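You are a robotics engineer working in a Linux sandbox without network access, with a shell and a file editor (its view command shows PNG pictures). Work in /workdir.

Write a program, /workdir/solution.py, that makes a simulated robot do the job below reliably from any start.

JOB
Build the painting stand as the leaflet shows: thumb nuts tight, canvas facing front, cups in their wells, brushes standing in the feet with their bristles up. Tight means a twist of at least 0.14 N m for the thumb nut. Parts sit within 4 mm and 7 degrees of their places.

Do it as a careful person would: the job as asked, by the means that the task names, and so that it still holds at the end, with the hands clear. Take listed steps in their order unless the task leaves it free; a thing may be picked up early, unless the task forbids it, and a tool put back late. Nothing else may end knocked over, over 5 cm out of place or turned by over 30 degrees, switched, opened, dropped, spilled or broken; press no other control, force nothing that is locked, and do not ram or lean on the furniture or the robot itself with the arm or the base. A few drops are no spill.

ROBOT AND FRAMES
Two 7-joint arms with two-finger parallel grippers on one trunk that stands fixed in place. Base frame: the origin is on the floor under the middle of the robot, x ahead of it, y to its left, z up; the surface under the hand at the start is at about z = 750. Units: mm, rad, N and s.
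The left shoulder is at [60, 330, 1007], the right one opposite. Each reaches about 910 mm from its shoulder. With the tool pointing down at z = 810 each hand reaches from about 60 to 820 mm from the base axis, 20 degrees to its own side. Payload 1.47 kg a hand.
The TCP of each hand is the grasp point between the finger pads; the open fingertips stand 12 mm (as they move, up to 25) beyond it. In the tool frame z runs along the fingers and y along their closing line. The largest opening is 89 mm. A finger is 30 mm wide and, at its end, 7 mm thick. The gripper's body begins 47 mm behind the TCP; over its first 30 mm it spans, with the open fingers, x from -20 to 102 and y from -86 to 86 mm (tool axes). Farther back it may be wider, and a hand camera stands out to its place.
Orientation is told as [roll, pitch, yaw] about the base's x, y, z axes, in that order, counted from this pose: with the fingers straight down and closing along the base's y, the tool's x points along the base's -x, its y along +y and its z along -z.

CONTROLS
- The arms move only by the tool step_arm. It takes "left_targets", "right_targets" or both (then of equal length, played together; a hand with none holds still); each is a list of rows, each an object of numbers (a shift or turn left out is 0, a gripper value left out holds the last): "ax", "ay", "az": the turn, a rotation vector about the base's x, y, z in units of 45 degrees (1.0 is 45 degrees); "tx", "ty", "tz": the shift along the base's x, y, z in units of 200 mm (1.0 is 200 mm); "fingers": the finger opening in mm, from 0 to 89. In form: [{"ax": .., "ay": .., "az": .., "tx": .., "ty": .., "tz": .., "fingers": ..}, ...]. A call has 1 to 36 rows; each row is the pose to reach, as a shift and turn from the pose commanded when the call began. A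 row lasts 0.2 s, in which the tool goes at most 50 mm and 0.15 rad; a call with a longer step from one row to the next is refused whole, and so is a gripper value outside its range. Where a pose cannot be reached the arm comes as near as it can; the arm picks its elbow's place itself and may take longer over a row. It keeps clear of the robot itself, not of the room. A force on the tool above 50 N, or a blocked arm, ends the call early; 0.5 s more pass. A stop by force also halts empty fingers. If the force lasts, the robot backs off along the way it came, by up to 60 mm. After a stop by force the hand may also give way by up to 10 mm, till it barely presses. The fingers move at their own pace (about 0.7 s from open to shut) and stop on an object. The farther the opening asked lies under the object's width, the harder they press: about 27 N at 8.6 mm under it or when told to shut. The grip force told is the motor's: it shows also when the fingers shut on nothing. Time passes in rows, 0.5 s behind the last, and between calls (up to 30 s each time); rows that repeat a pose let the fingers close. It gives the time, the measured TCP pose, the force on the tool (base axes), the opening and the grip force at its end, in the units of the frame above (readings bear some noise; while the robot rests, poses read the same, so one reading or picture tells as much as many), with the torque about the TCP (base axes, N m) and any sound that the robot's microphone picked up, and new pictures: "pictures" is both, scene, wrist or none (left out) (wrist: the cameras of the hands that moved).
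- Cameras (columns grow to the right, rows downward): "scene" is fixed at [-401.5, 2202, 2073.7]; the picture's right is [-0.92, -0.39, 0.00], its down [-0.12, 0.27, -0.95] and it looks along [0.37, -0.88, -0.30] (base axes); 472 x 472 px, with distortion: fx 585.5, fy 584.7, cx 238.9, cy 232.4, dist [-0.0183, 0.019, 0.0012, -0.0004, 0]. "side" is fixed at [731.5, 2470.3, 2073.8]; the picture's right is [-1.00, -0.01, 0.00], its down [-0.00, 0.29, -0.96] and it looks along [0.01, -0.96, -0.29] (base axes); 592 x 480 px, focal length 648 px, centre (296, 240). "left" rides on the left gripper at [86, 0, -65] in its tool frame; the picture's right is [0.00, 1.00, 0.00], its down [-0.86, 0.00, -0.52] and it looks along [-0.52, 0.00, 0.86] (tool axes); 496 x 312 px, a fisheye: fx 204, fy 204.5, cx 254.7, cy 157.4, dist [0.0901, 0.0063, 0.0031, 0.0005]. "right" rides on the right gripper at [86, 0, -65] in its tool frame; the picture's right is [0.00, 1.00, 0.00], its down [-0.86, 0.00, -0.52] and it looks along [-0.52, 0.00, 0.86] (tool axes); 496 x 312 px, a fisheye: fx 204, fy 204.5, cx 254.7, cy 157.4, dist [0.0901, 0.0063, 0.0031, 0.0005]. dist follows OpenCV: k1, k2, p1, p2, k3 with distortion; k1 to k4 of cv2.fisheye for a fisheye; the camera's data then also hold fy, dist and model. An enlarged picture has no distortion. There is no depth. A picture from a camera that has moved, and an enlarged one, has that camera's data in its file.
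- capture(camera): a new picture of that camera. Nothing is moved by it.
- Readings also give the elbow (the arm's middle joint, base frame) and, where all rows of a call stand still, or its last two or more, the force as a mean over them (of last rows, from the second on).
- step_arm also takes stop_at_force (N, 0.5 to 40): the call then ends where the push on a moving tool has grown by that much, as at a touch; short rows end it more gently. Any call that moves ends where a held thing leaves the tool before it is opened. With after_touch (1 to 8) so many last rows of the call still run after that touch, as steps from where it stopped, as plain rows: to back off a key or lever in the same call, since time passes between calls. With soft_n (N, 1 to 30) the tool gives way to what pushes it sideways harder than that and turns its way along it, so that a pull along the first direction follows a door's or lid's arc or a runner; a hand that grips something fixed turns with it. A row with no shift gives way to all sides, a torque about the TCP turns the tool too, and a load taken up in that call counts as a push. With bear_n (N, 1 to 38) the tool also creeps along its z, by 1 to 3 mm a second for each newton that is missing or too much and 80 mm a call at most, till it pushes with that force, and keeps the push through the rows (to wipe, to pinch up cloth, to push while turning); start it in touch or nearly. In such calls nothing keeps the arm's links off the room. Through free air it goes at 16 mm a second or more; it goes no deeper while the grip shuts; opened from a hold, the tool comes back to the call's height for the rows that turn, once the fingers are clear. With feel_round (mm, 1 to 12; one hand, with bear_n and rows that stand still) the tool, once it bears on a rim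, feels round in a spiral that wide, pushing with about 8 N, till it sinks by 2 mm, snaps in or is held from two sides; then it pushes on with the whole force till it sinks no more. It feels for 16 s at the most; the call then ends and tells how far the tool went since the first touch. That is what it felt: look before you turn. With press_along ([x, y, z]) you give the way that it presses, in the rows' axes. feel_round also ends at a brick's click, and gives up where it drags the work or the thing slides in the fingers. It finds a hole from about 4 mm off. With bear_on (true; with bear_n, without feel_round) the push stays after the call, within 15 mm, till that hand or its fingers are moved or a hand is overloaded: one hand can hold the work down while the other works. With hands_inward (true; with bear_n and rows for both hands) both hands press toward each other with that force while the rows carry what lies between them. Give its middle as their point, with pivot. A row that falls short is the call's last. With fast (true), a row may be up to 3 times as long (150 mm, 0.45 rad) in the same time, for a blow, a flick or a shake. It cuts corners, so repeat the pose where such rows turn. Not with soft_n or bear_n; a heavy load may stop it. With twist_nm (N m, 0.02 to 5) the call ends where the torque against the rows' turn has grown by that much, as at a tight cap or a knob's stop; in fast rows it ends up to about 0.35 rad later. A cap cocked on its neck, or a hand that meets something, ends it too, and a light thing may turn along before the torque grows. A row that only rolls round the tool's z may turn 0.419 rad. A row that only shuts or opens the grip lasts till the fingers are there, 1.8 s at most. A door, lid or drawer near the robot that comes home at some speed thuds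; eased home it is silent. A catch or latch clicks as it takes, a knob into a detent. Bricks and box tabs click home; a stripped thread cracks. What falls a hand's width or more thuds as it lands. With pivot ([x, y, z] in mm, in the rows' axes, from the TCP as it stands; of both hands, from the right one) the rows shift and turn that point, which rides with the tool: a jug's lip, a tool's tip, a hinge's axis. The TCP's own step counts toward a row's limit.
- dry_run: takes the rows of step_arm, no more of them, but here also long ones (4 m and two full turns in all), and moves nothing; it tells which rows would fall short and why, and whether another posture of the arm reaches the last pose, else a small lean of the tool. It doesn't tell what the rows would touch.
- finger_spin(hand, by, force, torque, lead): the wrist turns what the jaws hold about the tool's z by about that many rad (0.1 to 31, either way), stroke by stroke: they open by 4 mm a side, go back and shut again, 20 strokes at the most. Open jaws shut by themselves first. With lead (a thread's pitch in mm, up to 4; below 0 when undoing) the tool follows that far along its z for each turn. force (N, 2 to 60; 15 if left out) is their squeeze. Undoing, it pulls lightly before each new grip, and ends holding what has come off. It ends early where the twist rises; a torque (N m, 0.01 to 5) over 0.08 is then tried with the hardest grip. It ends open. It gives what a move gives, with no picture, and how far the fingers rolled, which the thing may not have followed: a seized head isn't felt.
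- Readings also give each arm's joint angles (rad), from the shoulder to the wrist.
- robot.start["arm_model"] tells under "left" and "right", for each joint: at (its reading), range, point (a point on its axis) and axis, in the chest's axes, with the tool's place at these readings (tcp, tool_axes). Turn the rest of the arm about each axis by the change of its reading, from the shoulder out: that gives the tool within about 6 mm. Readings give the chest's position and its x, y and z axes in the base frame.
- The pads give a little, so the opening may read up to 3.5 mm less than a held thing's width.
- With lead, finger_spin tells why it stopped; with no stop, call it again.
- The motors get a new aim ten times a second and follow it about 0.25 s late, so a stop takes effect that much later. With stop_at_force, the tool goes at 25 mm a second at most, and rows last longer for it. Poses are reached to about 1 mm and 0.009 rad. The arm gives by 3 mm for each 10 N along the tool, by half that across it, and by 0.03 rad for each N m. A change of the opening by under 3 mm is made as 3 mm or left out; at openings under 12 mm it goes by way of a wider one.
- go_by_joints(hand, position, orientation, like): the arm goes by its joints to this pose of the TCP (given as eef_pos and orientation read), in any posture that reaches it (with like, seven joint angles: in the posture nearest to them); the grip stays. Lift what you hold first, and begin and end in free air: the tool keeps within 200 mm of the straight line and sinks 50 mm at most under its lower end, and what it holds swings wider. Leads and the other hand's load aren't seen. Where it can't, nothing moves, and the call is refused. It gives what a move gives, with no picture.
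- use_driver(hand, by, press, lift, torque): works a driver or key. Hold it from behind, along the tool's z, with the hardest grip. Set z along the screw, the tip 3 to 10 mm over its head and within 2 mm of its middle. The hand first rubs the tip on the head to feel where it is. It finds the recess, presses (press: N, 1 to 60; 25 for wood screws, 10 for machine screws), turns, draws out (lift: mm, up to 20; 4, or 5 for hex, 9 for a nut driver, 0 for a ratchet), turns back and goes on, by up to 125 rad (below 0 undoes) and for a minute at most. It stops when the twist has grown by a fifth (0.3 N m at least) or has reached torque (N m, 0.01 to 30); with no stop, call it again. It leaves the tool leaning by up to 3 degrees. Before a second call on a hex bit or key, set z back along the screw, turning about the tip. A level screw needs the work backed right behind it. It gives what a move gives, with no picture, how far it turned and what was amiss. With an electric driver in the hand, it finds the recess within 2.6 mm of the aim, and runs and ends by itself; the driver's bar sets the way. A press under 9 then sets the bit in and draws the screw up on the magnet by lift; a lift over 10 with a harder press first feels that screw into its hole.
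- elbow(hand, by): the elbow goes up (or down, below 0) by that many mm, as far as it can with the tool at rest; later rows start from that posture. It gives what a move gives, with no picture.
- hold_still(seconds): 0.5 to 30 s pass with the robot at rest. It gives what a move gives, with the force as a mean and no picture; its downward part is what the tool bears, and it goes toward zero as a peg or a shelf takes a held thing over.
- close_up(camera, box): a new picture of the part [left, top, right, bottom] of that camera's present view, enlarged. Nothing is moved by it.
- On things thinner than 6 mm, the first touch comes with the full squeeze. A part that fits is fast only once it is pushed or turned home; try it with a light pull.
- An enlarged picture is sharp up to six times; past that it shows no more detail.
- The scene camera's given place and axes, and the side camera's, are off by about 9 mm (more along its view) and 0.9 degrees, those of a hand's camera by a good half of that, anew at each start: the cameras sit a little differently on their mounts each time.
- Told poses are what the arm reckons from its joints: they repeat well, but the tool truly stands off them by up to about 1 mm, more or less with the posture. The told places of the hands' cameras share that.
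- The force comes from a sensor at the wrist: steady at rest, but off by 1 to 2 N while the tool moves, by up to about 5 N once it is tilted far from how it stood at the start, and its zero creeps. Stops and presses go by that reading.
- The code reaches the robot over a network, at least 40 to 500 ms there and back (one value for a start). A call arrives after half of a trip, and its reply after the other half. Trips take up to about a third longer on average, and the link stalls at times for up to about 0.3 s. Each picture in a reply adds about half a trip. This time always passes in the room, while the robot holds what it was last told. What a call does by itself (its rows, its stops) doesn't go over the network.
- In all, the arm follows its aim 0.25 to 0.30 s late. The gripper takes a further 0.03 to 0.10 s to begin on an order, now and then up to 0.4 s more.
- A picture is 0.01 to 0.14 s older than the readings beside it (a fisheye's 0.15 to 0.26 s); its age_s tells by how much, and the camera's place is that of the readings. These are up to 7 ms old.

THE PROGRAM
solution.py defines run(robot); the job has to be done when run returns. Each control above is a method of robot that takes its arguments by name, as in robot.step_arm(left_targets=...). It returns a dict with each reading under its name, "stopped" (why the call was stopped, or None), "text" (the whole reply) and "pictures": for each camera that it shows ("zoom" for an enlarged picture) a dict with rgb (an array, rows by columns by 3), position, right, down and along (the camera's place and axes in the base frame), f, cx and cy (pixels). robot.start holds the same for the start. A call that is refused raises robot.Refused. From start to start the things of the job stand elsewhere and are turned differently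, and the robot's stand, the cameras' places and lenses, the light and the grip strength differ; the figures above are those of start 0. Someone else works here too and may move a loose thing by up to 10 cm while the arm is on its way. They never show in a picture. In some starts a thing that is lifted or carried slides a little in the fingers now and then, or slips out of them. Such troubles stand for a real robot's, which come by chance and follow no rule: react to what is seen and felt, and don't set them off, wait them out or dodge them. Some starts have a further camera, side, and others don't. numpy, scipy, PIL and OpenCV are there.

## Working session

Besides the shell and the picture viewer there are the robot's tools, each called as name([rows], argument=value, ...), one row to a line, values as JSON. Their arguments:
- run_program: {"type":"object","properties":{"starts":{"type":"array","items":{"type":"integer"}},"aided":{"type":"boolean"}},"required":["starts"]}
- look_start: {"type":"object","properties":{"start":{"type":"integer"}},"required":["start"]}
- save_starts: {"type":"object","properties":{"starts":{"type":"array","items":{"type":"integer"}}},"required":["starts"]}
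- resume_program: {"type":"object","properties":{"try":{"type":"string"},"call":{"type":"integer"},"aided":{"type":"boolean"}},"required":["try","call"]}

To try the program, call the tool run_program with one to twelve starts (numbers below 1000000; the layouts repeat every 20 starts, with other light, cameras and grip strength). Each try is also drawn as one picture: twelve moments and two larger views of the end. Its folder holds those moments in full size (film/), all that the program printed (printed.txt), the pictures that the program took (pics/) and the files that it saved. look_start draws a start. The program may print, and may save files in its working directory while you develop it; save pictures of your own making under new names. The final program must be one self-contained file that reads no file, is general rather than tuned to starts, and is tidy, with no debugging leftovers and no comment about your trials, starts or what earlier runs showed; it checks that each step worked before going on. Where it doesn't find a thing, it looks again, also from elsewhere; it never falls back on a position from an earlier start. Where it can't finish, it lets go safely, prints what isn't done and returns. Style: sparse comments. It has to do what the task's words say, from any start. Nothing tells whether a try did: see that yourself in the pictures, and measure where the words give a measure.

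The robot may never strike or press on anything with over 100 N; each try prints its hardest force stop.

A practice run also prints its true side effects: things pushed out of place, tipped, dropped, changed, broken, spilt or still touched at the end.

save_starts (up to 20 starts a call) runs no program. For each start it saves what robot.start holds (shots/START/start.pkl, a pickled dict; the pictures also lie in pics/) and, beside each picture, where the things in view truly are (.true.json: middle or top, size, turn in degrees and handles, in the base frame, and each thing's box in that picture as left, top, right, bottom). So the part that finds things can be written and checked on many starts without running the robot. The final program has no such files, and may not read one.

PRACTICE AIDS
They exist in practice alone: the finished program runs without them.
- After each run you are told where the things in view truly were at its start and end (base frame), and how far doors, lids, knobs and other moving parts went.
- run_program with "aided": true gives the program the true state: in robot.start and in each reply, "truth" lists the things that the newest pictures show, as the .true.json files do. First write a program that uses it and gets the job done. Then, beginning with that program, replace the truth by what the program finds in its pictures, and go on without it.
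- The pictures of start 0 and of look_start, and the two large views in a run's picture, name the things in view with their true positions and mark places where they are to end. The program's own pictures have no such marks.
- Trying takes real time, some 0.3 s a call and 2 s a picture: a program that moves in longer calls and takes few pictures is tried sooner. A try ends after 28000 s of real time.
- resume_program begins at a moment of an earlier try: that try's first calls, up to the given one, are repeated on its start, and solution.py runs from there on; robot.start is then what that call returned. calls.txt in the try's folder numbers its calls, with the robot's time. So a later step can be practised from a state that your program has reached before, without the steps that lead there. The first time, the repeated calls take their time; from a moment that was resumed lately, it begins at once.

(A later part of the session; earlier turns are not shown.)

```bash
cd /workdir && python3 build.py && cat src/70_act.py src/75_shift.py
```

```text
# ---------------------------------------------------------------- handling

SWAY = 1.5, 0.005
LEAN, GIVE = 3.0, 0.18


class Lost(Trouble):
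    """A part is not where it was thought to be."""

    def __init__(self, part, how):
        super().__init__(f'the {part.kind.name} {how}')
        self.part = part


def check_grip(plan):
    arm = plan.arm
    if arm.width < plan.shut + 2:
        arm.load = None
        raise Lost(plan.part, 'is not between the fingers')


def take(plan):
    """Looks at the part once more from just before it, grips it and lifts it."""
    arm, part, rig = plan.arm, plan.part, plan.arm.rig
    if plan.giver:
        take(plan.giver)
        travel(arm.other, plan.giver.put)
        check_grip(plan.giver)
        part.inspected = measure(arm.other, part.place[None], False, 5)
        plan.start = part.T
    else:
        park(arm.other)
    travel(arm, plan.pick)
    open_up(arm)
    other_hand = hand_boxes(arm.other.width).at(arm.other.T)
    touch = apply(plan.start @ plan.grasp, tip_of(plan.width) * Z)
    views = arm.close_ups(np.r_[part.boxes.corners(), around(touch, 30)], around(touch, 22))
    sigma = (3, 3, 0.2, 0.001, 0.001, 0.03) if part.flat else (3, 3, 2, 0.03, 0.03, 0.03)
    body = Body(part.kind, plan.start, sigma, shaded=True)
    body.traces = fit([body], views, rig.blind(part) + other_hand + part.kind.props_at(plan.start), 5)
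    dev.draw('take', body.traces, views)
    dev.keep('take', (plan, views))
    dev.log('take', part.kind.name, twist_between(plan.start, body.T) * dev.K, body.score)
    if body.score < (0.35 if part.inspected else 0.6):
        part.sure = False
        raise Lost(part, 'is not where it was') if part.inspected or body.score < 0.3 else Trouble(f'the {part.kind.name} lies askew')
    part.T = plan.start = body.T
    at = part.T @ plan.grasp
    if hand_boxes(plan.width, GAPE).at(at).gap(Room(arm, [part]).things + other_hand) < -0.7:
        raise Trouble(f'there is no room to grip the {part.kind.name} there')
    arm.rows([pose(plan.pick_way) @ at] * 2, fingers=plan.width + GAPE)
    arm.move(pose(0.4 * plan.pick_way) @ at, 12)
    arm.move(at, stop_at_force=7)
    dev.log('down', 'stopped' if 'stopped in' in dev.text else None, twist_between(at, arm.T) * dev.K, arm.force)
    part.sure = part.inspected = False
    if norm(arm.T[:3, 3] - at[:3, 3]) > 2.5:
        arm.move(pose(plan.pick_way) @ at)
        raise Trouble(f'the fingers met something on their way to the {part.kind.name}')
    arm.grip(plan.shut)
    dev.log('gripped', arm.width, arm.force, arm.torque)
    if not plan.shut + 2 < arm.width < plan.width + 2.5:
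        arm.grip(max(arm.width, plan.width) + GAPE)
        arm.move(pose(plan.pick_way) @ at)
        raise Trouble(f'the fingers did not close on the {part.kind.name} as they should')
    arm.load, arm.hold = part, inv(arm.T) @ part.T
    arm.hold[1, 3] = inv(plan.grasp)[1, 3]
    part.flat = False
    if plan.giver:
        let_go(plan.giver)
        park(arm.other)
    else:
        arm.move(raised(arm.aim, part.lift), 15)
    dev.log('lifted', arm.width, arm.force, arm.torque)
    check_grip(plan)


def watch(arm, hosts, spots, postures):
    """Brings the other hand's camera to where it shows the spots best; tells whether it could."""
    rig, other = arm.rig, arm.other
    spot = spots.mean(0)
    eyes = spot + sphere_of_eyes((15, 30, 48), np.array([160, 230]) + 0.3 * norm(spots - spot).max())
    room = Room(other, postures=postures)
    eyes = eyes[room.boxes.distance(eyes).min(1) > 35]
    hand = hand_boxes(arm.width).at(arm.T)
    cost = norm(eyes - spot) / 150 + 0.001 * norm(eyes - other.chain.point[0])
    for group in ([arm.load], hosts):
        seen = sum(in_sight(p, spots, 30, eyes, rig.blind(p) + hand) for p in group)
        cost -= 1.5 * np.log((seen + 1) / (seen.max() + 1))
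    own = unit(spot - apply(arm.T, CAMERA[:3, 3]))
    ways = unit(spot - eyes)
    cost += 2 * (ways @ own) ** 2 + 1.5 * (unit(ways[:, :2]) @ own[:2]) ** 2
    return visit(other, vantages(other, spot, eyes, cost, room, spots))


def both_views(arm, groups, watched):
    views = arm.close_ups(*groups)
    if arm.station:
        arm.station.firm = True
    if watched:
        views += arm.other.close_ups(*groups)
        if arm.other.station:
            arm.other.station.firm = False
            arm.other.station.blind = blind_boxes(arm.other.width).at(arm.other.T) + hand_boxes(arm.width).at(arm.T)
    return views


def fit_with(rig, spots, shape, T, sigma, axes, views, blind, reach, firmly):
    """Fits a part together with the built parts near the spots, each of which is tied to those that it sits on.
    If firmly, the part stays at T till the rest has settled. Gives its body, and theirs by part."""
    parts = [p for p in rig.parts if p.built and p.boxes.distance(spots).min() < 70]
    for part in parts:
        parts += [host for host in part.hosts if host not in parts]
    stand = {p: Body(p.kind, p.T, p.kind.play, shaded=True) for p in parts}
    for part, body in stand.items():
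        body.ties = [(stand[host], inv(host.home) @ part.home) for host in part.hosts] or [(None, part.home)]
    blind = rig.blind(*blind, *parts)
    if firmly:
        fit([Body(shape, T, 0.004 * np.array(sigma), axes, True), *stand.values()], views, blind, reach, SWAY)
    body = Body(shape, T, sigma, axes, True)
    body.traces = fit([body, *stand.values()], views, blind, 1.3 if firmly else reach, SWAY)
    body.worth += 0.02 * firmly * body.count
    return body, stand


def shift_stand(rig, stand):
    """Takes these built parts to be where they were seen, and the others to sit as they should."""
    for part in sorted((p for p in rig.parts if p.built), key=lambda p: bool(p.hosts)):
        move = rig.beam.T @ inv(rig.beam.home) if part.hosts else np.eye(4)
        part.T = stand[part].T if part in stand else move @ part.home


def measure(arm, spots, watched, reach):
    """Finds how the held part sits in the fingers and where the stand is near the spots; tells whether it saw the part."""
    rig, part = arm.rig, arm.load
    groups = [around(spot, 22) for spot in spots] + [np.r_[part.boxes.corners(), around(spots.mean(0), 60)]]
    views = both_views(arm, groups, watched)
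    dev.keep('measure', (arm, spots, views, reach))
    shape = part.kind.scaled((arm.width / 16, 1, 1)) if part.kind.name == 'canvas' else part.kind
    play = (1, 0.2, 1, 0.002, 0.02, 0.002), arm.T[:3, :3]
    fits = [fit_with(rig, spots, shape, part.T, *play, views, [part], reach, True)]
    if fits[0][0].score < 0.88:
        fits.append(fit_with(rig, spots, shape, part.T, *play, views, [part], max(reach, 4), False))
    plain = max((held for held, _ in fits), key=lambda b: b.worth)
    if plain.score < 0.72:
        pads = arm.T @ pose((tip_of(arm.width) - 10) * Z)
        slides = ([pose((x, 0, z)) for x in (0, -7, 7) for z in (0, -7, 7)] + [spin(t * X) for t in (-0.1, 0.1)]
                  + [spin(t * Y) for t in (-0.4, -0.2, -0.08, 0.08, 0.2, 0.4)])
        poses = [pads @ slide @ inv(pads) @ part.T for slide in slides] + [raised(part.T, -far) for far in (14, 20)]
        rivals = [Body(shape, T, *play, True) for T in poses]
        for rival in rivals:
            fit([rival], views, rig.blind(part), 6)
        best = max(rivals, key=lambda b: (b.count > 0.6 * plain.count, b.worth))
        rival, stand = fit_with(rig, spots, shape, best.T, *play, views, [part], 3, False)
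        rival.worth -= 0.04 * rival.count + 8
        if rival.count > 0.6 * plain.count and rival.score > 0.5:
            fits.append((rival, stand))
    held, stand = max(fits, key=lambda f: f[0].worth)
    dev.draw('measure', held.traces, views, len(groups))
    dev.log('measure', [round(float(f[0].score), 2) for f in fits], *[f'{p.kind.name} {(twist_between(p.T, b.T) * dev.K).round(1)} {b.score:.2f}' for p, b in [(part, held), *stand.items()]], (views[-1].station.sway * dev.K).round(1) if watched else '')
    shift_stand(rig, stand)
    if held.score > 0.4:
        part.T, arm.hold = held.T, inv(arm.T) @ held.T
    return held.score > 0.4


def sink(arm, depth, marks, force):
    """Lowers the tool by the depth or till it meets something, slowly near the marks where it may."""
    steps = [0.0]
    while steps[-1] < depth:
        free = min((mark - 3.5 - steps[-1] for mark in marks if mark + 3.5 > steps[-1]), default=0)
        steps.append(min(steps[-1] + np.clip(free, 0.8, 10), depth))
    arm.rest()
    return arm.rows([raised(arm.aim, -step) for step in steps[1:]], stop_at_force=force)


def feel(arm, radius, twist, zero):
    """Leans lightly on the held part and leads it round a slow spiral, twisting it a little, till it sinks.
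    zero is the force that is read in free air."""
    start, centre, top, t, path = arm.aim, arm.load.place.copy(), arm.T[2, 3], 0.0, []
    while (r := 0.5 + 0.14 * t) < radius:
        move = pose(centre + (r * np.cos(t), r * np.sin(t), 0), turn(twist * np.sin(0.8 * len(path)) * Z))
        path.append(move @ pose(-centre) @ start)
        t += 0.42 / r
    for piece in [path[k:k + 4] for k in range(0, len(path), 4)] + [between(path[-1], start, 0.5)]:
        arm.rows([raised(T, arm.aim[2, 3] - T[2, 3]) for T in piece], bear_n=max(LEAN + zero[2], 1), press_along=[0, 0, -1])
        dev.log('   feel', arm.T[:3, 3] - start[:3, 3], arm.force - zero)
        if arm.T[2, 3] < top - 2.5:
            break
    arm.rest()
    arm.move(pose(GIVE * (arm.force - zero)) @ arm.aim)


def let_go(plan):
    arm = plan.arm
    if arm.width < plan.width + GAPE - 3:
        arm.grip(plan.width + GAPE)
    arm.load = None
    arm.move(pose(plan.put_way) @ arm.aim, 12)
    open_up(arm)


def free_spots(rig, part, T):
    """Poses like T at which the part would rest on a clear piece of the board, the handiest first."""
    others = Boxes.join([rig.props] + [p.boxes for p in rig.parts if p is not part])
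    flat = laid_flat(part.kind, T, rig.middle[2])
    poses = np.array([pose(np.r_[rig.middle[:2] + (x, y) - flat[:2, 3], 0]) @ flat
                      for x in range(-100, 101, 20) for y in range(-380, 381, 20)])
    corners = placed(part.kind.solid, poses).corners().reshape(len(poses), -1, 3)[..., :2] - rig.middle[:2]
    gaps = gaps_at(part.kind.solid, poses, others, 60).min(1)
    cost = norm(poses[:, :2, 3] - (450, 0)) / 6 - gaps
    cost[(gaps < 14) | (np.abs(corners) > (118, 405)).any((1, 2))] = np.inf
    while np.isfinite(cost).any():
        best = poses[cost.argmin()]
        apart = norm(poses[:, :2, 3] - best[:2, 3])
        cost += np.where(apart < 50, np.inf, np.maximum(300 - apart, 0) / 4)
        yield best


def set_down(plan):
    """Puts the held part on the board at the plan's goal."""
    arm, part, rig = plan.arm, plan.part, plan.arm.rig
    travel(arm, plan.put)
    check_grip(plan)
    measure(arm, part.place[None], False, 5)
    arm.move(raised(plan.goal, 6) @ inv(arm.hold))
    sink(arm, 9, [6], 3)
    let_go(plan)
    views = arm.close_ups(np.r_[part.boxes.corners(), around(part.place, 30)])
    body = settled(part.kind, laid_flat(part.kind, part.T, rig.middle[2]), views, rig.blind(part), 5, None, FLAT)
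    dev.draw('set_down', body.traces, views)
    dev.log('set down', twist_between(plan.goal, body.T) * dev.K, body.score)
    part.T, part.flat, part.sure = body.T, True, body.score > 0.6


def put_aside(plan):
    """Takes the held part away from the stand and lays it on the board."""
    arm, part, rig = plan.arm, plan.part, plan.arm.rig
    check_grip(plan)
    if plan.stroke and norm(part.place[:2] - plan.goal[:2, 3]) < 30:
        arm.move(raised(arm.aim, max(plan.goal[2, 3] + plan.stroke + HOVER - part.place[2], 0)), 8)
    park(arm.other)
    room, like = Room(arm, [part], []), plan.goal if plan.giver else plan.start
    for drop, yaw in itertools.product((0, 6, 14), (0, 90, -90, 180)):
        for goal in itertools.islice(free_spots(rig, part, spin(yaw * DEG * Z) @ like), 8):
            aside = Plan(arm, part, plan.start, inv(arm.hold), plan.width, raised(goal, drop), 0.0)
            if aside.can_put(room, arm.q):
                return set_down(aside)
    raise Trouble(f'there is no place to put the {part.kind.name} down')


def unload(plan):
    """Lowers the held part right where it is till it touches, and lets go."""
    arm = plan.arm
    sink(arm, 400, [500], 4)
    plan.put_way, plan.part.sure = 45 * unit(Z - arm.T[:3, 2]), False
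    let_go(plan)


# ---------------------------------------------------------------- parts that lie awkwardly

FIST = hand_boxes(0)
FIST_ROOM = np.where(np.arange(len(FIST)) < 4, 1.5, 5)
CLASP, DRAG = 9.0, 4.0


@contextlib.contextmanager
def imagined(part, T):
    real, part.T = part.T, T
    try:
        yield
    finally:
        part.T = real


def resting_poses(rig, part):
    """Poses in which the part can rest on the free board, the upright ones first."""
    kind, ups = part.kind, []
    size = kind.high - kind.low
    for up in (Z, X, -X, Y, -Y, -Z):
        steady = size[up == 0].min() > 0.1 * abs(size @ up)
        if steady and not any(S[:3, :3] @ up @ other > 0.99 for S in kind.turns for other in ups):
            ups.append(up)
            way = kind.way(up_to(up))
            spots = [free_spots(rig, part, spin((yaw * DEG - np.arctan2(way[1], way[0])) * Z) @ up_to(up))
                     for yaw in ((0,) if kind.round and up[2] else (90, 0, 270, 180, 45, 135))]
            yield from itertools.islice((T for T in itertools.chain(*itertools.zip_longest(*spots)) if T is not None),
                                        6 if len(spots) == 1 else 12)


def detour(rig, part, goal, stroke):
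    """A plan to set the part down where and how it can be taken anew for its seat; or None."""
    for stop in resting_poses(rig, part):
        with imagined(part, stop):
            onward = best_plan(rig, part, goal, stroke)
        if onward and (plan := best_plan(rig, part, stop) or best_plan(rig, part, raised(stop, 6))):
            return plan
    return None


def free_grasps(part, T, lifts, things, fancy):
    """A varied choice of the grasps for which there is room with the part at T, the best first: poses, widths, costs."""
    grasps, widths, middles, base = grasps_of(part.kind)
    turns = np.array(part.kind.turns[::max(len(part.kind.turns) // 4, 1)])
    held = turns[:, None] @ grasps
    costs = (base + leaning(T @ turns, grasps) + fancy(held, middles @ turns[:, :3, :3].transpose(0, 2, 1))).ravel()
    held, widths = held.reshape(-1, 4, 4), np.tile(widths, len(turns))
    for lift in lifts:
        k = np.nonzero(costs < 20)[0]
        costs[k] += hand_costs(raised(T @ held[k], lift), widths[k], things) / len(lifts)
    k = np.argsort(costs)[:(costs < 20).sum()]
    depths = (held[k, :3, 3] * held[k, :3, 2]).sum(1)
    keys = np.c_[held[k, :3, :3].reshape(-1, 9) / 0.5, held[k, :3, 3] / 25, depths / 2.5].round()
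    k = k[np.sort(np.unique(keys, axis=0, return_index=True)[1])[:300]]
    return held[k], widths[k], costs[k]


def can_meet(giver, plan, rooms):
    """Finds a pose in the air at which the part can change hands; tells whether there is one."""
    rig, both = plan.arm.rig, (giver, plan)
    apart = apply(giver.grasp, -120 * Z) - apply(plan.grasp, -120 * Z)
    across = spin(-giver.arm.side * 90 * DEG * X) @ up_to(unit(apart))
    places = np.array([pose((x, 0, rig.middle[2] + z), turn(t * DEG * Y)) @ across
                       for x, z in ((rig.middle[0] - 40, 380), (420, 340)) for t in range(0, 360, 45)])
    costs = sum(reachable(p.arm, places @ p.grasp, rooms[p.arm], p.arm.q)[1].min(1) for p in both)
    for T in places[np.argsort(costs)[:min(np.isfinite(costs).sum(), 4)]]:
        giver.goal = plan.start = T
        giver.put_way, plan.pick_way = (-45 * (T @ p.grasp)[:3, 2] for p in both)
        giver.put = posture_for(rooms[giver.arm], [T @ giver.grasp, pose(giver.put_way) @ T @ giver.grasp], giver.pick)
        plan.pick = posture_for(rooms[plan.arm], [pose(plan.pick_way) @ T @ plan.grasp, T @ plan.grasp], plan.put)
        if giver.put is not None and plan.pick is not None:
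            body = Boxes.join([plan.part.kind.solid] + [hand_boxes(OPEN).at(p.grasp) for p in both]).at(T)
            if body.gap(rooms[plan.arm].things) > 20 and Room(plan.arm, [plan.part], [giver.put]).links(plan.pick[None])[0] > 12:
                return True
    return False


def handover(rig, part, goal, stroke):
    """A plan in which one hand picks the part up and passes it to the other for its seat; or None."""
    rooms = {arm: Room(arm, [part], []) for arm in rig.arms}
    things = rooms[rig.arms[0]].things
    picks, widths, costs = free_grasps(part, part.T, (0, LIFT), things, lambda *_: 0)
    puts = free_grasps(part, goal, np.linspace(0, stroke, int(stroke / 45) + 2), things, part.kind.fancy)
    pairs = []
    for grasp, width, cost in zip(*puts) if len(picks) else ():
        taker = Boxes.join(hand_boxes(width, GAPE).at(grasp @ pose(-back * Z)) for back in (0, 15, 30, 45))
        total = cost + costs + hand_costs(picks, widths, taker.grown(0.8))
        pairs += [(total[k], picks[k], widths[k], grasp, width) for k in np.argsort(total)[:3] if np.isfinite(total[k])]
    for (cost, *pair), arm in itertools.product(sorted(pairs, key=lambda p: p[0])[:40], nearest_first(rig, part.place)):
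        giver = Plan(arm, part, part.T, *pair[:2], None, 0.0)
        plan = Plan(arm.other, part, None, *pair[2:], goal, stroke)
        if giver.can_pick(rooms[arm]) and plan.can_put(rooms[plan.arm], plan.arm.q) and can_meet(giver, plan, rooms):
            plan.giver, plan.cost = giver, cost
            return plan
    return None


def rollers(part, out, frames):
    """Tool poses that keep the side of the shut fingers flat against the end that faces out, and turn with it."""
    for share, camera in itertools.product((0.35, 0.28, 0.43, 0.2, 0.5, 0.58), (-1, 1)):
        along = unit(cross(out, cross(out, (1 - share) * frames[0, 2, :3] + share * frames[-1, 2, :3])))
        yield frames @ pose(out * (part.kind.high + 15.5) + (2.5 - tip_of(0)) * along,
                            np.c_[camera * out, cross(along, camera * out), along])


def pivots(part, out, frames):
    """Tool poses that keep a corner of the shut fingers against the end that faces out, and let it turn."""
    way = unit(frames[0, :3, :3] @ out * (1, 1, 0))
    for tilt, yaw in itertools.product((0, 20, -20), (165, 195, 15, -15)):
        R = turn(tilt * DEG * way) @ turn(11 * DEG * cross(Z, way)) @ turn(yaw * DEG * Z) @ np.c_[way, cross(-Z, way), -Z]
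        tips = FIST[[0, 1]].corners() @ R.T
        yield np.array([pose(apply(T, out * part.kind.high) - tips[(tips @ way).argmin()] + 0.1 * abs(tilt) * Z, R) for T in frames])


def followed(room, paths):
    """Those of the shut hand's paths that the arm can go, each with its postures."""
    for poses in paths:
        poses = np.array([raised(poses[0], LIFT), *poses, raised(poses[-1], 2 * LIFT)])
        if (gaps_at(FIST.grown((3, 0, 0)), poses, room.things, 6) > FIST_ROOM).all():
            q = posture_for(room, list(poses), room.arm.q)
            if q is not None:
                yield poses[1:-1], room.arm.chain.follow(poses, q[None])[0][0]


def clasp_plan(rig, part):
    """How both hands can clasp a canvas that lies flat, too wide for one hand, and roll it up on edge:
    its poses, its axis, and per arm the tool's poses and the first posture. Or None."""
    kind, start = part.kind, part.T
    if kind.name != 'canvas' or abs(start[2, 0]) < 0.85:
        return None
    rooms = [Room(arm, [part], []) for arm in rig.arms]
    ways = [(axis, pose(shift * X) @ start @ spin(roll * DEG * axis)) for shift in (0, -40, 40)
            for axis in (Y, -Y, Z, -Z) for roll in (90, -90) if start[1, :3] @ axis > 0.2]
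    for axis, rolled in sorted(ways, key=lambda way: -round(way[1][2, 2])):
        rolled = laid_flat(kind, rolled, rig.ground(rolled[:3, 3]))
        frames = np.array([start] + through([start, raised(start, 35), raised(rolled, 25), rolled], 12))
        if gaps_at(kind.solid, frames[2:], rooms[0].things, 2).min() < 0.5:
            continue
        for styles in ((pivots, rollers), (rollers, pivots))[::-1 if part.place[1] > rig.middle[1] else 1]:
            left, right = (list(itertools.islice(followed(room, style(part, room.arm.side * axis, frames)), 3))
                           for room, style in zip(rooms, styles))
            for (A, p), (B, q) in itertools.product(left, right):
                if all(FIST.at(a).gap(FIST.at(b)) > 10 for a, b in zip(A, B)) and all(
                        Room(rig.arms[0], [part], [q[k]]).links(p[k, None])[0] > 8 for k in range(0, len(p), 2)):
                    return frames, axis, (A, B), (p[0], q[0])
    return None


def roll_over(rig, part):
    """Rolls the part up between both hands; tells whether there was a way to."""
    plan = clasp_plan(rig, part)
    if plan is None:
        return False
    frames, axis, paths, first = plan
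    way, right = part.T[:3, :3] @ axis, rig.arms[1]
    dev.log('roll', part.kind.name, part.place, frames[-1][2, :3], axis, *[p[k, :3, 2] for p in paths for k in (0, -1)])
    for arm in rig.arms:
        park(arm)
    for arm, q in zip(rig.arms, first):
        arm.grip(0)
        travel(arm, q)
    part.sure = part.flat = False
    for arm, poses in zip(rig.arms, paths):
        beside = pose(3 * arm.side * way) @ poses[0]
        arm.move(raised(beside, 20))
        arm.move(beside, stop_at_force=6)
        dev.log('beside', twist_between(beside, arm.T) * dev.K, arm.force)
    rows = {f'{arm.name}_targets': [row_for(part.T, T @ inv(poses[0]) @ part.T) for T in [poses[0]] * 8 + list(poses)]
            for arm, poses in zip(rig.arms, paths)}
    right.call('step_arm', **rows, pivot=(part.place - right.T[:3, 3]).tolist(), bear_n=CLASP, hands_inward=True)
    dev.log('rolled', *[twist_between(p[-1], a.T) * dev.K for a, p in zip(rig.arms, paths)], *[a.force for a in rig.arms], dev.text[:300])
    part.T = frames[-1]
    right.call('step_arm', **{f'{arm.name}_targets': [row_for(part.T, pose(far * arm.side * way) @ part.T) for far in (1, 2, 4, 7)]
                              for arm in rig.arms})
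    for arm in rig.arms:
        arm.aim = arm.T.copy()
        arm.move(raised(arm.aim, 2 * LIFT))
        open_up(arm)
    return True


def roomier(rig, part, things):
    """Level shifts that would slide the part to where it can be gripped, or else has more room; the best first."""
    shifts = np.array([far * np.array([np.cos(t), np.sin(t), 0]) for far in (25, 50, 90, 140) for t in np.arange(0, 360, 15) * DEG])
    corners = part.boxes.corners()
    floor = corners[:, 2].min()
    flat = part.kind.solid.at(laid_flat(part.kind, part.T, floor + 2))
    column = Boxes.join(flat.at(pose(z * Z)) for z in (0, 30, 60, 100))
    sides = things[(things.corners().reshape(-1, 8, 3)[..., 2].max(1) > floor + 4)]
    start = flat.gap(sides)
    costs = []
    for shift in np.r_[shifts, [np.zeros(3)]]:
        ends = corners + shift
        blocked = gaps_at(flat, np.array(between(np.eye(4), pose(shift), 8)), sides).min() < min(start, 2) - 0.5
        split = len({rig.ground(corner) for corner in ends}) > 1
        room = np.minimum(column.at(pose(shift)).gaps(sides, 60).reshape(4, -1).min(1), (25, 40, 60, 60)).mean()
        costs.append(np.inf if blocked or ends[:, 0].min() < min(corners[:, 0].min(), rig.middle[0] - TABLE_X + 15)
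                     else 15 * split - room + norm(shift) / 25 + norm(ends.mean(0)[:2] - (450, 0)) / 15)
    order = [k for k in np.argsort(costs[:-1])[:14] if np.isfinite(costs[k])]
    for k in order:
        with imagined(part, laid_flat(part.kind, pose(shifts[k]) @ part.T, max(map(rig.ground, corners + shifts[k])))):
            freed = best_plan(rig, part, part.T) or clasp_plan(rig, part)
        if freed:
            yield shifts[k]
    yield from (shifts[k] for k in order if costs[k] < costs[-1] - 3)


def fist_turns(way):
    """Turns of the shut hand, upright ones first, each with the lowest spot of its fingertips."""
    for tilt, bearing, yaw in itertools.product((0, 20, 40), range(0, 360, 45), (90, 270, 0, 180)):
        if tilt or not bearing:
            R = turn(tilt * DEG * turn(bearing * DEG * Z) @ way) @ turn(yaw * DEG * Z) @ np.c_[way, cross(-Z, way), -Z]
            ends = FIST[[0, 1]].corners() @ R.T
            yield R, ends[ends[:, 2] < ends[:, 2].min() + 0.5].mean(0)


def on_top(rig, part, shift):
    """Tool poses that put the shut fingertips on top of the part."""
    way = part.kind.way(part.T) * np.ptp(part.boxes.corners() @ part.kind.way(part.T))
    for offset in (0, 0.25, -0.25, 0.42, -0.42) if norm(way) > 60 else (0,):
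        spots = part.place + offset * way + np.arange(80, -40, -0.5)[:, None] * Z
        for spot in spots[part.boxes.distance(spots).min(1) < 1.5][:1]:
            yield from (pose(spot - tip, R) for R, tip in fist_turns(unit(way)))


def behind(rig, part, shift):
    """Tool poses that put the shut fingertips on the ground just behind the part."""
    spots = part.place - np.arange(170, 0, -3)[:, None] * unit(shift)
    spots[:, 2] = [max(map(rig.ground, around(spot, 12))) + 1.5 for spot in spots]
    for R, tip in fist_turns(unit(shift)):
        poses = np.array([pose(spot - tip, R) for spot in spots])
        near = gaps_at(FIST, poses, part.boxes, 4).min(1) < 3
        if near.any() and not near[0]:
            yield poses[near.argmax() - 1]


def slide(rig, part):
    """Slides the part with shut fingers to where it has more room; tells whether there was a way to.
    Pushing it from behind and drawing it along from on top take turns."""
    rooms = [Room(arm, [part], []) for arm in nearest_first(rig, part.place)]
    things = rooms[0].things
    rig.slides += 1
    for shift in roomier(rig, part, things):
        for touches in (behind, on_top) if rig.slides % 2 else (on_top, behind):
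            free = np.array(list(touches(rig, part, shift))).reshape(-1, 4, 4)
            stroke = shift + 5 * unit(shift) * (touches is behind)
            for step in [LIFT * Z, stroke + LIFT * Z, *np.linspace(0 * Z, stroke, 6)]:
                free = free[(gaps_at(FIST, pose(step) @ free, things, 6) > FIST_ROOM).all(1)]
            for at, room in itertools.product(free[:16], rooms):
                arm = room.arm
                q = posture_for(room, [raised(at, LIFT), at, pose(stroke) @ at, pose(stroke + LIFT * Z) @ at], arm.q)
                if q is not None:
                    dev.log('drag', part.kind.name, arm.name, part.place, shift, at[:3, 2], touches.__name__)
                    rub(arm, q, stroke)
                    part.T = pose(shift) @ part.T
                    part.sure = part.flat = False
                    return True
    return False


def rub(arm, q, stroke):
    """Comes down from that posture with shut fingers till they touch, and leads them lightly along the stroke."""
    park(arm.other)
    arm.grip(0)
    travel(arm, q)
    arm.rest()
    zero = arm.force
    sink(arm, LIFT + 8, [LIFT - 10, LIFT - 4, LIFT + 3], 2.5)
    dev.log('touched', arm.T[:3, 3], arm.force - zero)
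    arm.rows([arm.aim] * 2 + between(arm.aim, pose(stroke) @ arm.aim, 4), bear_n=max(DRAG + zero[2], 1), press_along=[0, 0, -1])
    dev.log('dragged', arm.T[:3, 3], arm.force - zero)
    arm.move(pose(LIFT * Z - 2 * unit(stroke)) @ arm.aim, 15)
    open_up(arm)
```

```bash
cd /workdir && cat src/60_look.py src/45_arm.py; cat h1.py
```

```text
# ---------------------------------------------------------------- looking

class Rig:
    """The robot and what it knows of the room."""

    def __init__(self, robot):
        self.robot = robot
        self.arms = [Arm(self, name, robot.start) for name in HANDS]
        self.parts, self.beam, self.props, self.slides = [], None, Boxes(), 0
        self.fixed = self.hiding = self.level = self.middle = self.sheet = None

    def furnish(self, clutter=0.0):
        """Sets out the board, the jig and the leaflet around the beam, and unknown things up to that height.
        Till the leaflet is found, a wide berth behind the board is left for it."""
        self.middle = self.beam.place.copy()
        self.level = pose(self.middle, turn(turn_of(self.beam.T)[2] * Z))
        sheet, wide = (self.level @ pose((158, 50, -BOARD)), 285) if self.sheet is None else (self.sheet, 214)
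        easel = (Boxes.spans(((-2, 30), (-wide, wide), (0, 308))).at(SHEET_LEAN)
                 + Boxes.spans(((2, 210), (-wide, wide), (0, 6)), ((70, 210), (-wide, wide), (0, 110))))
        around = Boxes.spans(((-BOARD_X, BOARD_X), (-BOARD_Y, BOARD_Y), (-30, -TOUCH)), ((-31, 31), (-47, 47), (-5, 12)),
                             ((-25, 25), (-127, 127), (-5, 12)), ((-2000, 2000), (-2000, 2000), (-500, clutter - BOARD - TOUCH)))
        trunk = Boxes.spans(((-80, 60), (-70, 70), (700, 1560)), *[((-10, 130), (y - 70, y + 70), (700, 1000)) for y in (-330, 330)])
        self.fixed = around.at(self.level) + easel.at(sheet) + trunk
        self.hiding = Boxes.spans(*[span for s in (-1, 1) for span in (((s * 25, s * 30), (-45, 45), (-5, 11)),
                                                                       ((-24, 24), (s * 121, s * 126), (-5, 11)))],
                                  ((1 - BOARD_X, BOARD_X - 1), (1 - BOARD_Y, BOARD_Y - 1), (-30, -1.5)),
                                  ((-2000, 2000), (-2000, 2000), (-500, -1.5 - BOARD))).at(self.level)
        if self.sheet is not None:
            self.hiding += Boxes.spans(((3, 5), (-208, 208), (8, 298))).at(self.sheet @ SHEET_LEAN)

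    def ground(self, spot):
        """The height of the board or the table there."""
        x, y = apply(inv(self.beam.T), np.r_[spot[:2], self.middle[2]])[:2]
        return self.middle[2] - (0 if abs(x) < BOARD_X and abs(y) < BOARD_Y else BOARD)

    def blind(self, *parts):
        """What can hide these parts."""
        return Boxes.join([self.hiding] + [p.kind.opaque.at(p.T) for p in self.parts if p not in parts])


TABLE, TABLE_X, BOARD, BOARD_X, BOARD_Y = 750.0, 215.0, 12.0, 134.0, 440.0
CLUTTER, TOUCH, LEVEL = 112.0, 0.8, 1e-5
SHEET_LEAN = spin(28 * DEG * Y)
GRID = np.array([(0, 100.4 * k, z) for k in range(-2, 3) for z in range(16, 277, 8)]
                + [(0, y, 13 + 88 * k) for k in range(4) for y in range(-196, 200, 8)])


def open_up(arm):
    """Opens the empty hand as far as there is room, which clears its camera's view."""
    boxes = Room(arm).boxes
    for opening in () if arm.load else (OPEN, 60.0, 40.0):
        if opening > arm.width + 8 and hand_boxes(opening).at(arm.T).gap(boxes) > 5:
            arm.grip(opening)


def park(arm):
    spot = np.array([300, 400 * arm.side, arm.rig.middle[2] + 330])
    if norm(arm.T[:3, 3] - spot) < 30:
        return
    poses = np.array([pose(spot, turn(t * DEG * Z) @ TOOL_DOWN) for t in (0, 60, -60, 120, -120)])
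    q, cost = reachable(arm, poses, Room(arm), arm.q)
    travel(arm, q.reshape(-1, 7)[(cost + 2 * strides(q, arm.q)).argmin()])
    open_up(arm)


def visit(arm, postures):
    """Goes to the first of the postures that a way leads to; tells whether there was one."""
    for q in itertools.islice(postures, 3):
        try:
            travel(arm, q)
            return True
        except NoWay:
            pass
    return False


def camera_axes(azimuth, elevation, roll=0, dip=0):
    """Of a camera that looks from that side and height (degrees), rolled and dipped."""
    a, e = azimuth * DEG, elevation * DEG
    along = -np.array([np.cos(e) * np.cos(a), np.cos(e) * np.sin(a), np.sin(e)])
    right = unit(cross(Z, along))
    return np.c_[right, cross(along, right), along] @ turn(roll * DEG * Z) @ turn(dip * DEG * X), along


def look_from(arm, cameras):
    """Puts the camera at one of these poses, by choice an early one; tells whether it could."""
    room = Room(arm)
    q, cost = reachable(arm, np.array(cameras) @ inv(CAMERA), room, arm.q)
    q, cost = q.reshape(-1, 7), (cost + strides(q, arm.q) + np.arange(len(q))[:, None]).ravel()
    cost[room.gaps(q, arm.boxes) < 30] = np.inf
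    return visit(arm, (q[k] for k in np.argsort(cost) if np.isfinite(cost[k])))


def find_beam(rig):
    """Finds the base beam; gives the arm that saw it best."""
    for spot in (None, (330, 200), (450, 130), (250, 300)):
        found = []
        for arm in rig.arms:
            if spot:
                arm.move(raised(arm.aim, max(TABLE + 380 - arm.aim[2, 3], 0)))
                arm.move(pose((spot[0], spot[1] * arm.side, TABLE + 380), TOOL_DOWN))
            view = arm.whole_view()
            for _, T in Chart([view], TABLE + BOARD + 14, (250, -400), (850, 400)).suggest(KIT['beam'], Z, lambda _: TABLE + BOARD, 4):
                T = T @ spin(np.pi * Z) if T[0, 0] < 0 else T
                beam, *ledges = [settled(KIT[name], T @ F, [view], Boxes(), 9, None, (12, 12, 2, 0.01, 0.01, 0.1)) for name, F in
                                 (('beam', np.eye(4)), ('ledge', pose(7 * Z)), ('ledge', pose(7 * Z, turn(np.pi * Z))))]
                if beam.score > max(0.7, *(ledge.score for ledge in ledges)):
                    found.append((beam.worth, pose(np.r_[beam.T[:2, 3], TABLE + BOARD], turn(turn_of(beam.T)[2] * Z)), arm))
        dev.log('beam', [(round(float(w)), T[:3, 3].round().tolist(), a.name) for w, T, a in found])
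        if found:
            _, T, arm = max(found, key=lambda f: f[0])
            rig.beam = Part(KIT['beam'], T)
            rig.beam.built = True
            rig.parts.append(rig.beam)
            rig.furnish(CLUTTER)
            return arm
    raise Trouble('the base beam is not in sight')


def calibrate(arm):
    """Finds how the camera sits on its mount and how it tints, from views of the beam from many sides."""
    rig = arm.rig
    beam, views = rig.beam, []
    halves = [Boxes.spans(((-24, 24), y, (0, BEAM_TOP))).corners() for y in ((-120, 0), (0, 120))]
    park(arm.other)
    for azimuth, *others in ((180, 85, 0, -20), (180, 35, 0, 0), (110, 40, 0, 0), (90, 88, 0, -20), (180, 70, 180, 0)):
        axes, along = camera_axes(arm.side * azimuth, *others)
        if look_from(arm, [pose(apply(beam.T, BEAM_TOP * Z) - far * along, axes) for far in (210, 250, 290)]):
            views += arm.close_ups(*[apply(beam.T, half) for half in halves])
            body = Body(beam.kind, beam.T, (8, 8, 1, LEVEL, LEVEL, 0.02))
            fit([body], views, rig.blind(beam), 12 if len(views) < 7 else 5, mounts=True)
            beam.T = body.T
            dev.log('calibrate', arm.name, twist_between(np.eye(4), arm.eye.mount) * dev.K, beam.place, body.score)
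    top = apply(beam.T, [(x, y, BEAM_TOP) for x in (-17, -12, 12, 17) for y in range(-80, 81, 10)])
    rgb = np.concatenate([view.sample(uv[view.inside(uv)][None])[0] for view in views
                          for uv in [view.project(top)] if view.inside(uv).any()] + [np.zeros((0, 3))])
    if (rgb[:, 0] < 240).sum() > 20:
        arm.eye.tint = np.median(chroma(rgb[rgb[:, 0] < 240], PAINTS['beech']), 1)
    body = Body(beam.kind, raised(beam.T, TABLE + BOARD - beam.place[2]), (8, 8, 0.5, LEVEL, LEVEL, 0.02))
    traces = fit([body], views, rig.blind(beam), 1.5, (0.4, 0.001), True)
    dev.draw('calibrate', traces, views)
    dev.log('calibrated', arm.name, twist_between(np.eye(4), arm.eye.mount) * dev.K, body.T[:3, 3], turn_of(body.T) * 1e3, body.score, arm.eye.tint)
    if len(views) < 6 or body.score < 0.6:
        raise Trouble(f'the {arm.name} camera could not be lined up on the base beam')
    beam.T = beam.home = body.T
    rig.furnish(CLUTTER)


def place_of_sheet(views, near):
    """The pose of the leaflet's foot at which its printed grid meets the most dark lines, and the share that does."""
    lines = []
    for view in views:
        grey = cv2.GaussianBlur(view.rgb.min(2).astype(np.float32), (0, 0), 0.8)
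        paper = cv2.morphologyEx(grey, cv2.MORPH_CLOSE, np.ones((7, 7)))
        lines.append(np.clip(((paper - grey) / (paper + 30) - 0.03) / 0.06, 0, 1).astype(np.float32))
    for spans, slack in (((45, 130, 0.2), 7), ((9, 9, 0.03), 3)):
        steps = [np.arange(-span, span + 1e-6, slack * size) for span, size in zip(spans, (0.5, 0.5, 0.003))]
        poses = np.array([near @ pose((x, y, 0), turn(yaw * Z)) for x, y, yaw in itertools.product(*steps)])
        wide = [cv2.blur(cv2.dilate(line, np.ones((slack, slack))), (3, 3)) for line in lines]
        shares = []
        for some in np.array_split(poses @ SHEET_LEAN, len(poses) // 300 + 1):
            points = (GRID @ some[:, :3, :3].transpose(0, 2, 1) + some[:, None, :3, 3]).reshape(-1, 3)
            met = [cv2.remap(line, view.project(points).reshape(len(some), -1, 2).astype(np.float32), None, cv2.INTER_LINEAR)
                   for view, line in zip(views, wide)]
            shares += list(np.max(met, 0).mean(1))
        near = poses[np.argmax(shares)]
    return near, max(shares)


def find_leaflet(rig):
    """Finds where the leaflet stands behind the board."""
    near = rig.level @ pose((175, 50, -BOARD))
    grid = apply(near @ SHEET_LEAN, GRID)
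    spot, views = grid.mean(0), []
    eyes = spot + sphere_of_eyes((25, 40), (380,))
    for arm in nearest_first(rig, spot):
        park(arm.other)
        if visit(arm, vantages(arm, spot, eyes, 4 * unit(eyes - spot)[:, 0], Room(arm), grid[::9])):
            views += arm.close_ups(*[around(spot + y * Y, 140) for y in (-140, 0, 140)])
            dev.keep('leaflet', (rig, views))
            sheet, share = place_of_sheet(views, near)
            dev.log('leaflet', twist_between(near, sheet) * dev.K, share)
            if share > 0.45:
                rig.sheet = sheet
                return


def overlook(arm, spot):
    """Views of the table around the spot from straight above; none if the arm can't get there."""
    above = np.r_[spot[:2], arm.rig.middle[2]]
    cameras = [pose(above + shift, camera_axes(180 + yaw * arm.side, 89, 0, -18)[0])
               for shift in ((-20, 0, 430), (-60, 0, 400), (-120, 40 * arm.side, 380)) for yaw in (0, 25)]
    if not look_from(arm, cameras):
        return []
    arm.rest()
    return [arm.zoom(np.array([arm.lens['cx'] + column, row]), 60) for column in (-112, 0, 112) for row in (60, 172)]


def around(spot, radius):
    return spot + radius * np.r_[np.eye(3), -np.eye(3)]


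def nearest_first(rig, spot):
    return sorted(rig.arms, key=lambda arm: norm(arm.chain.point[0] - spot))


def search(rig, kinds, spots):
    """Looks from above at one spot after another till parts of all these kinds are found; gives the kinds still missing."""
    kinds, sights = list(kinds), []
    for group in spots:
        for spot in group:
            for arm in nearest_first(rig, spot):
                park(arm.other)
                sights.append(overlook(arm, spot))
                if sights[-1]:
                    break
        dev.keep('survey', (rig, sights))
        for body in recognise(kinds, sights, rig):
            part = Part(body.shape, body.T)
            part.found_at(body)
            rig.parts.append(part)
            kinds.remove(part.kind)
            dev.log('found', part.kind.name, part.place, body.T[2, :3], body.score, body.lead / body.count, part.flat, part.sure)
            if body.flat and apply(body.T, part.kind.solid.corners())[:, 2].min() > rig.middle[2] + part.kind.perch - 3:
                rig.props += part.kind.props_at(part.T)
        if not kinds:
            break
    return kinds


def whole_table(rig):
    return [[rig.middle + (x, y, 0) for x, y in group] for group in (
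        ((0, 130), (0, 390), (0, -130), (0, -390)), ((170, -220), (170, -430)), ((170, 430), (-110, 250), (-110, -250)))]


def close_looks(rig, part, count=2):
    """Close-ups of a part from sides that show its outline and its holes."""
    spot, views, ways = part.place.copy(), [], []
    eyes = spot + sphere_of_eyes((35, 55, 80), (150 + 0.6 * norm(part.kind.high),))
    rims = apply(part.T, part.kind.table[part.kind.table[:, 13] > 0, :3])
    cost = np.zeros(len(eyes))
    for spots, radius in ((spot[None], 999), (rims, 1.5)) if len(rims) else ((spot[None], 999),):
        seen = in_sight(part, spots, radius, eyes, rig.blind(part))
        cost -= np.log((seen + 1) / (seen.max() + 1))
    if part.kind.name == 'canvas':
        cost += 2 * unit(eyes - spot) @ part.T[:3, 0]
    for arm in nearest_first(rig, spot):
        if len(ways) < count:
            park(arm.other)
        while len(ways) < count:
            sameness = sum(4 * np.maximum(unit(eyes - spot) @ way - 0.6, 0) for way in ways)
            if not visit(arm, vantages(arm, spot, eyes, cost + sameness, Room(arm), part.boxes.corners())):
                break
            views += arm.close_ups(np.r_[part.boxes.corners(), around(spot, 35)])
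            ways.append(unit(apply(arm.T, CAMERA[:3, 3]) - spot))
    return views


def inspect(rig, part):
    """Takes a close look at how a loose part lies; tells whether it is there."""
    views, blind = close_looks(rig, part), rig.blind(part)
    body = best_pose(part.kind, part.T, views, blind, (0.8, 0.003), True)
    body = grounded(body, views, blind, (0.8, 0.003), rig.ground)
    dev.draw('inspect', body.traces, views)
    dev.log('inspect', part.kind.name, twist_between(part.T, body.T) * dev.K, body.score, body.lead / (body.count + 1), body.flat)
    if body.score > LIKELY:
        part.found_at(body)
        part.sure = part.inspected = True
    return body.score > LIKELY


class Trouble(Exception):
    """A step did not work out; the message says how."""


class NoWay(Trouble):
    pass


def row_for(A, B, fingers=None):
    twist = twist_between(A, B)
    row = dict(zip(('tx', 'ty', 'tz', 'ax', 'ay', 'az'), np.r_[twist[:3] / 200, twist[3:] / (45 * DEG)].tolist()))
    return row if fingers is None else row | {'fingers': float(np.clip(fingers, 0, OPEN))}


class Arm:
    """One arm: its last readings, the pose that it was last told, and what it holds."""

    def __init__(self, rig, name, start):
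        self.rig, self.name = rig, name
        self.side = 1 if name == 'left' else -1
        self.chain = Chain(start['arm_model'][name], pose(start['chest position'], np.array(start['chest axes']).T))
        self.eye, self.lens = Eye(), start['pictures'][name]
        self.load = self.hold = self.station = None
        self.read(start)
        self.aim = self.T.copy()

    def read(self, reply):
        def get(key):
            return np.array(reply[f'{self.name}_{key}'], float)
        self.T = pose(get('eef_pos'), Rotation.from_euler('xyz', get('orientation')).as_matrix() @ TOOL_DOWN)
        self.q, self.width = get('joint angles'), float(get('width'))
        self.force, self.torque = get('wrist_force'), get('ft_torque')
        if self.load:
            self.load.T = self.T @ self.hold

    @property
    def other(self):
        return self.rig.arms[1 - self.rig.arms.index(self)]

    @property
    def boxes(self):
        return hand_boxes(self.width) + (self.load.kind.solid.at(self.hold) if self.load else Boxes())

    def ask(self, control, **arguments):
        robot = self.rig.robot
        try:
            return getattr(robot, control)(**arguments)
        except robot.Refused as refusal:
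            raise Trouble(f'{control} was refused: {refusal}') from None

    def call(self, control, **arguments):
        reply = self.ask(control, **arguments)
        for arm in self.rig.arms:
            arm.read(reply)
        self.station = None
        return reply

    def rows(self, poses, fingers=None, **options):
        """Plays the poses; gives why that was stopped, or None."""
        poses = through([self.aim, *poses], 45)
        for first in range(0, len(poses), 36):
            piece = poses[first:first + 36]
            rows = [row_for(self.aim, T, fingers) for T in piece]
            reply = self.call('step_arm', **{f'{self.name}_targets': rows}, **options)
            if reply['stopped']:
                self.aim = self.T.copy()
                return reply['stopped']
            self.aim = raised(piece[-1], (self.T[2, 3] - piece[-1][2, 3]) * ('bear_n' in options))
        return None

    def move(self, T, step=30.0, **options):
        return self.rows(between(self.aim, T, step), **options)

    def shift(self, T, **options):
        """A fine move to T that also makes up for much of the arm's present miss."""
        return self.move(nudged(T, np.repeat((0.5, 1), 3) * twist_between(self.T, self.aim)), **options)

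    def grip(self, opening):
        self.rows([self.aim], fingers=opening)

    def rest(self, seconds=0.5):
        self.call('hold_still', seconds=seconds)

    def swing(self, q):
        T = self.chain.forward(q)[0][0]
        angles = Rotation.from_matrix(T[:3, :3] @ TOOL_DOWN).as_euler('xyz')
        try:
            reply = self.call('go_by_joints', hand=self.name, position=T[:3, 3].tolist(), orientation=angles.tolist(),
                              like=q.tolist())
        except Trouble:
            if np.abs(q - self.q).max() > 0.35:
                return self.swing((q + self.q) / 2) or self.swing(q)
            return self.move(T, 20)
        self.aim = self.T.copy() if reply['stopped'] else T
        return reply['stopped']

    def view(self, picture):
        if self.station is None:
            self.station = Station(self.eye, camera_pose(picture), blind_boxes(self.width).at(self.T))
        return View(picture, self.station)

    def whole_view(self):
        self.rest()
        return self.view(self.ask('capture', camera=self.name)['pictures'][self.name])

    def zoom(self, middle, half):
        size = np.array(self.lens['rgb'].shape[1::-1])
        half = np.clip(half, size[0] / 12, size[1] / 2)
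        middle = np.clip(middle, half, size - half)
        box = np.r_[middle - half, middle + half].round().astype(int).tolist()
        return self.view(self.ask('close_up', camera=self.name, box=box)['pictures']['zoom'])

    def close_ups(self, *groups):
        """A close-up of each group of points that is in view."""
        if self.station is None:
            self.rest()
        whole, views = View(self.lens, Station(self.eye, self.T @ CAMERA, Boxes())), []
        for points in groups:
            uv = whole.project(points)
            uv = uv[whole.inside(uv, -20)]
            if len(uv):
                views.append(self.zoom((uv.min(0) + uv.max(0)) / 2, np.ptp(uv, axis=0).max() / 2 + 4))
        return views
START=int(os.getcwd().split('start')[-1].split('/')[0]) if 'start' in os.getcwd() else -1
def prelude(robot):
    dev.robot = robot = dev.wrap(robot)
    rig = Rig(robot); first = find_beam(rig); seats = leaflet(rig)
    calibrate(first); calibrate(first.other); find_leaflet(rig); search(rig, STOCK, whole_table(rig)); rig.furnish()
    return rig, seats
def snap(arm,name):
    dev.draw(name,[],[arm.whole_view()])
def go(arm,T):
    q=posture_for(Room(arm),[T,raised(T,5)],arm.q); travel(arm,q)
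def run(robot):
    dev.log(os.getcwd())
    rig,seats=prelude(robot)
    part=lambda n:[p for p in rig.parts if p.kind.name==n][0]
    if 0:
        seat=[s for s in seats if s.title=='rail'][0]
        seat.is_under=lambda *a:False
        for k in range(4):
            rail=loose_parts(seat)[0]; dev.log('rail',rail.place,rail.T[2,:3],rail.flat)
            plan=best_plan(rig,rail,rail.T)
            if plan: take(plan); set_down(plan); break
            dev.log('slide',slide(rig,rail))
        return
    def corner(c,axes,d,level):
        arm=nearest_first(rig,c.place)[0]; park(arm.other); open_up(arm); opts=[]
        u,v=[c.kind.high*a for a in axes]
        for sy,sz,s in itertools.product((1,-1),repeat=3):
            A,B=apply(c.T,[sy*(u-d*unit(u))+sz*v,sy*u+sz*(v-d*unit(v))]); w=norm(A-B); y=s*unit((A-B)*(1,1,0)); x=cross(y,-Z)
            out=unit(apply(c.T,sy*u+sz*v)-(A+B)/2); at=pose(np.r_[((A+B)/2+15*out)[:2],level+2+tip_of(w)],np.c_[x,y,-Z])
            q=posture_for(Room(arm),[raised(at,50),at],arm.q); gap=hand_boxes(w+14).at(at).gap(Boxes.join([rig.props]+[p.boxes for p in rig.parts if p is not c])); dev.log(sy,sz,s,at[:3,3],q is not None,gap)
            if q is not None and gap>1: opts.append((-gap,q,at))
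        if not opts: return
        _,q,at=min(opts,key=lambda o:o[0])
        travel(arm,q); arm.grip(w+14); arm.move(at,stop_at_force=7)
        for o in (w-3,w-9):
            arm.grip(o); arm.rest(); dev.log('corner',w,o,arm.width,arm.force,dev.text[-330:])
        snap(arm,'pinch')
        arm.move(raised(at,12),4); arm.rest(); dev.log('lift',arm.width,arm.force); snap(arm,'lift')
        arm.move(raised(at,40),4); arm.rest(2); dev.log('lift',arm.width,arm.force); snap(arm,'lift')
        arm.move(raised(at,1),4,stop_at_force=4); arm.grip(w+20); arm.move(raised(at,60)); open_up(arm)
    corner(part('rail'),(X,Y),20,rig.ground(part('rail').place))
    c=part('canvas'); bx,by=rig.middle[:2]+(190,-370); goal=pose((bx,by,750+50+5))
    plan=best_plan(rig,c,goal); take(plan); arm=plan.arm; travel(arm,plan.put)
    arm.move(pose((bx-5,by,750+50+2),turn(0.55*Y))@inv(arm.hold)); arm.grip(89); arm.load=None; arm.move(pose((60,0,30))@arm.aim); arm.move(raised(arm.aim,100))
    c.T=laid_flat(c.kind,pose((bx+35,by,760),turn(np.pi/2*Y)),750); c.sure=c.flat=False
    if inspect(rig,c):
        corner(c,(Y,Z),45,750); inspect(rig,c)
    arm=rig.arms[1]; park(arm.other)
    arm.grip(0); T=pose(apply(rig.beam.T,(15,-40,32+tip_of(0)+20)),TOOL_DOWN); go(arm,raised(T,30)); arm.move(T); arm.rest(); zero=arm.force
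    sink(arm,25,[20],2.5)
    for k in range(4):
        arm.rows(between(arm.aim,pose(5*Y)@arm.aim,1),bear_n=5,press_along=[0,0,-1]); dev.log('rub',arm.T[:3,3],arm.force-zero)
    arm.move(raised(arm.aim,60))
```

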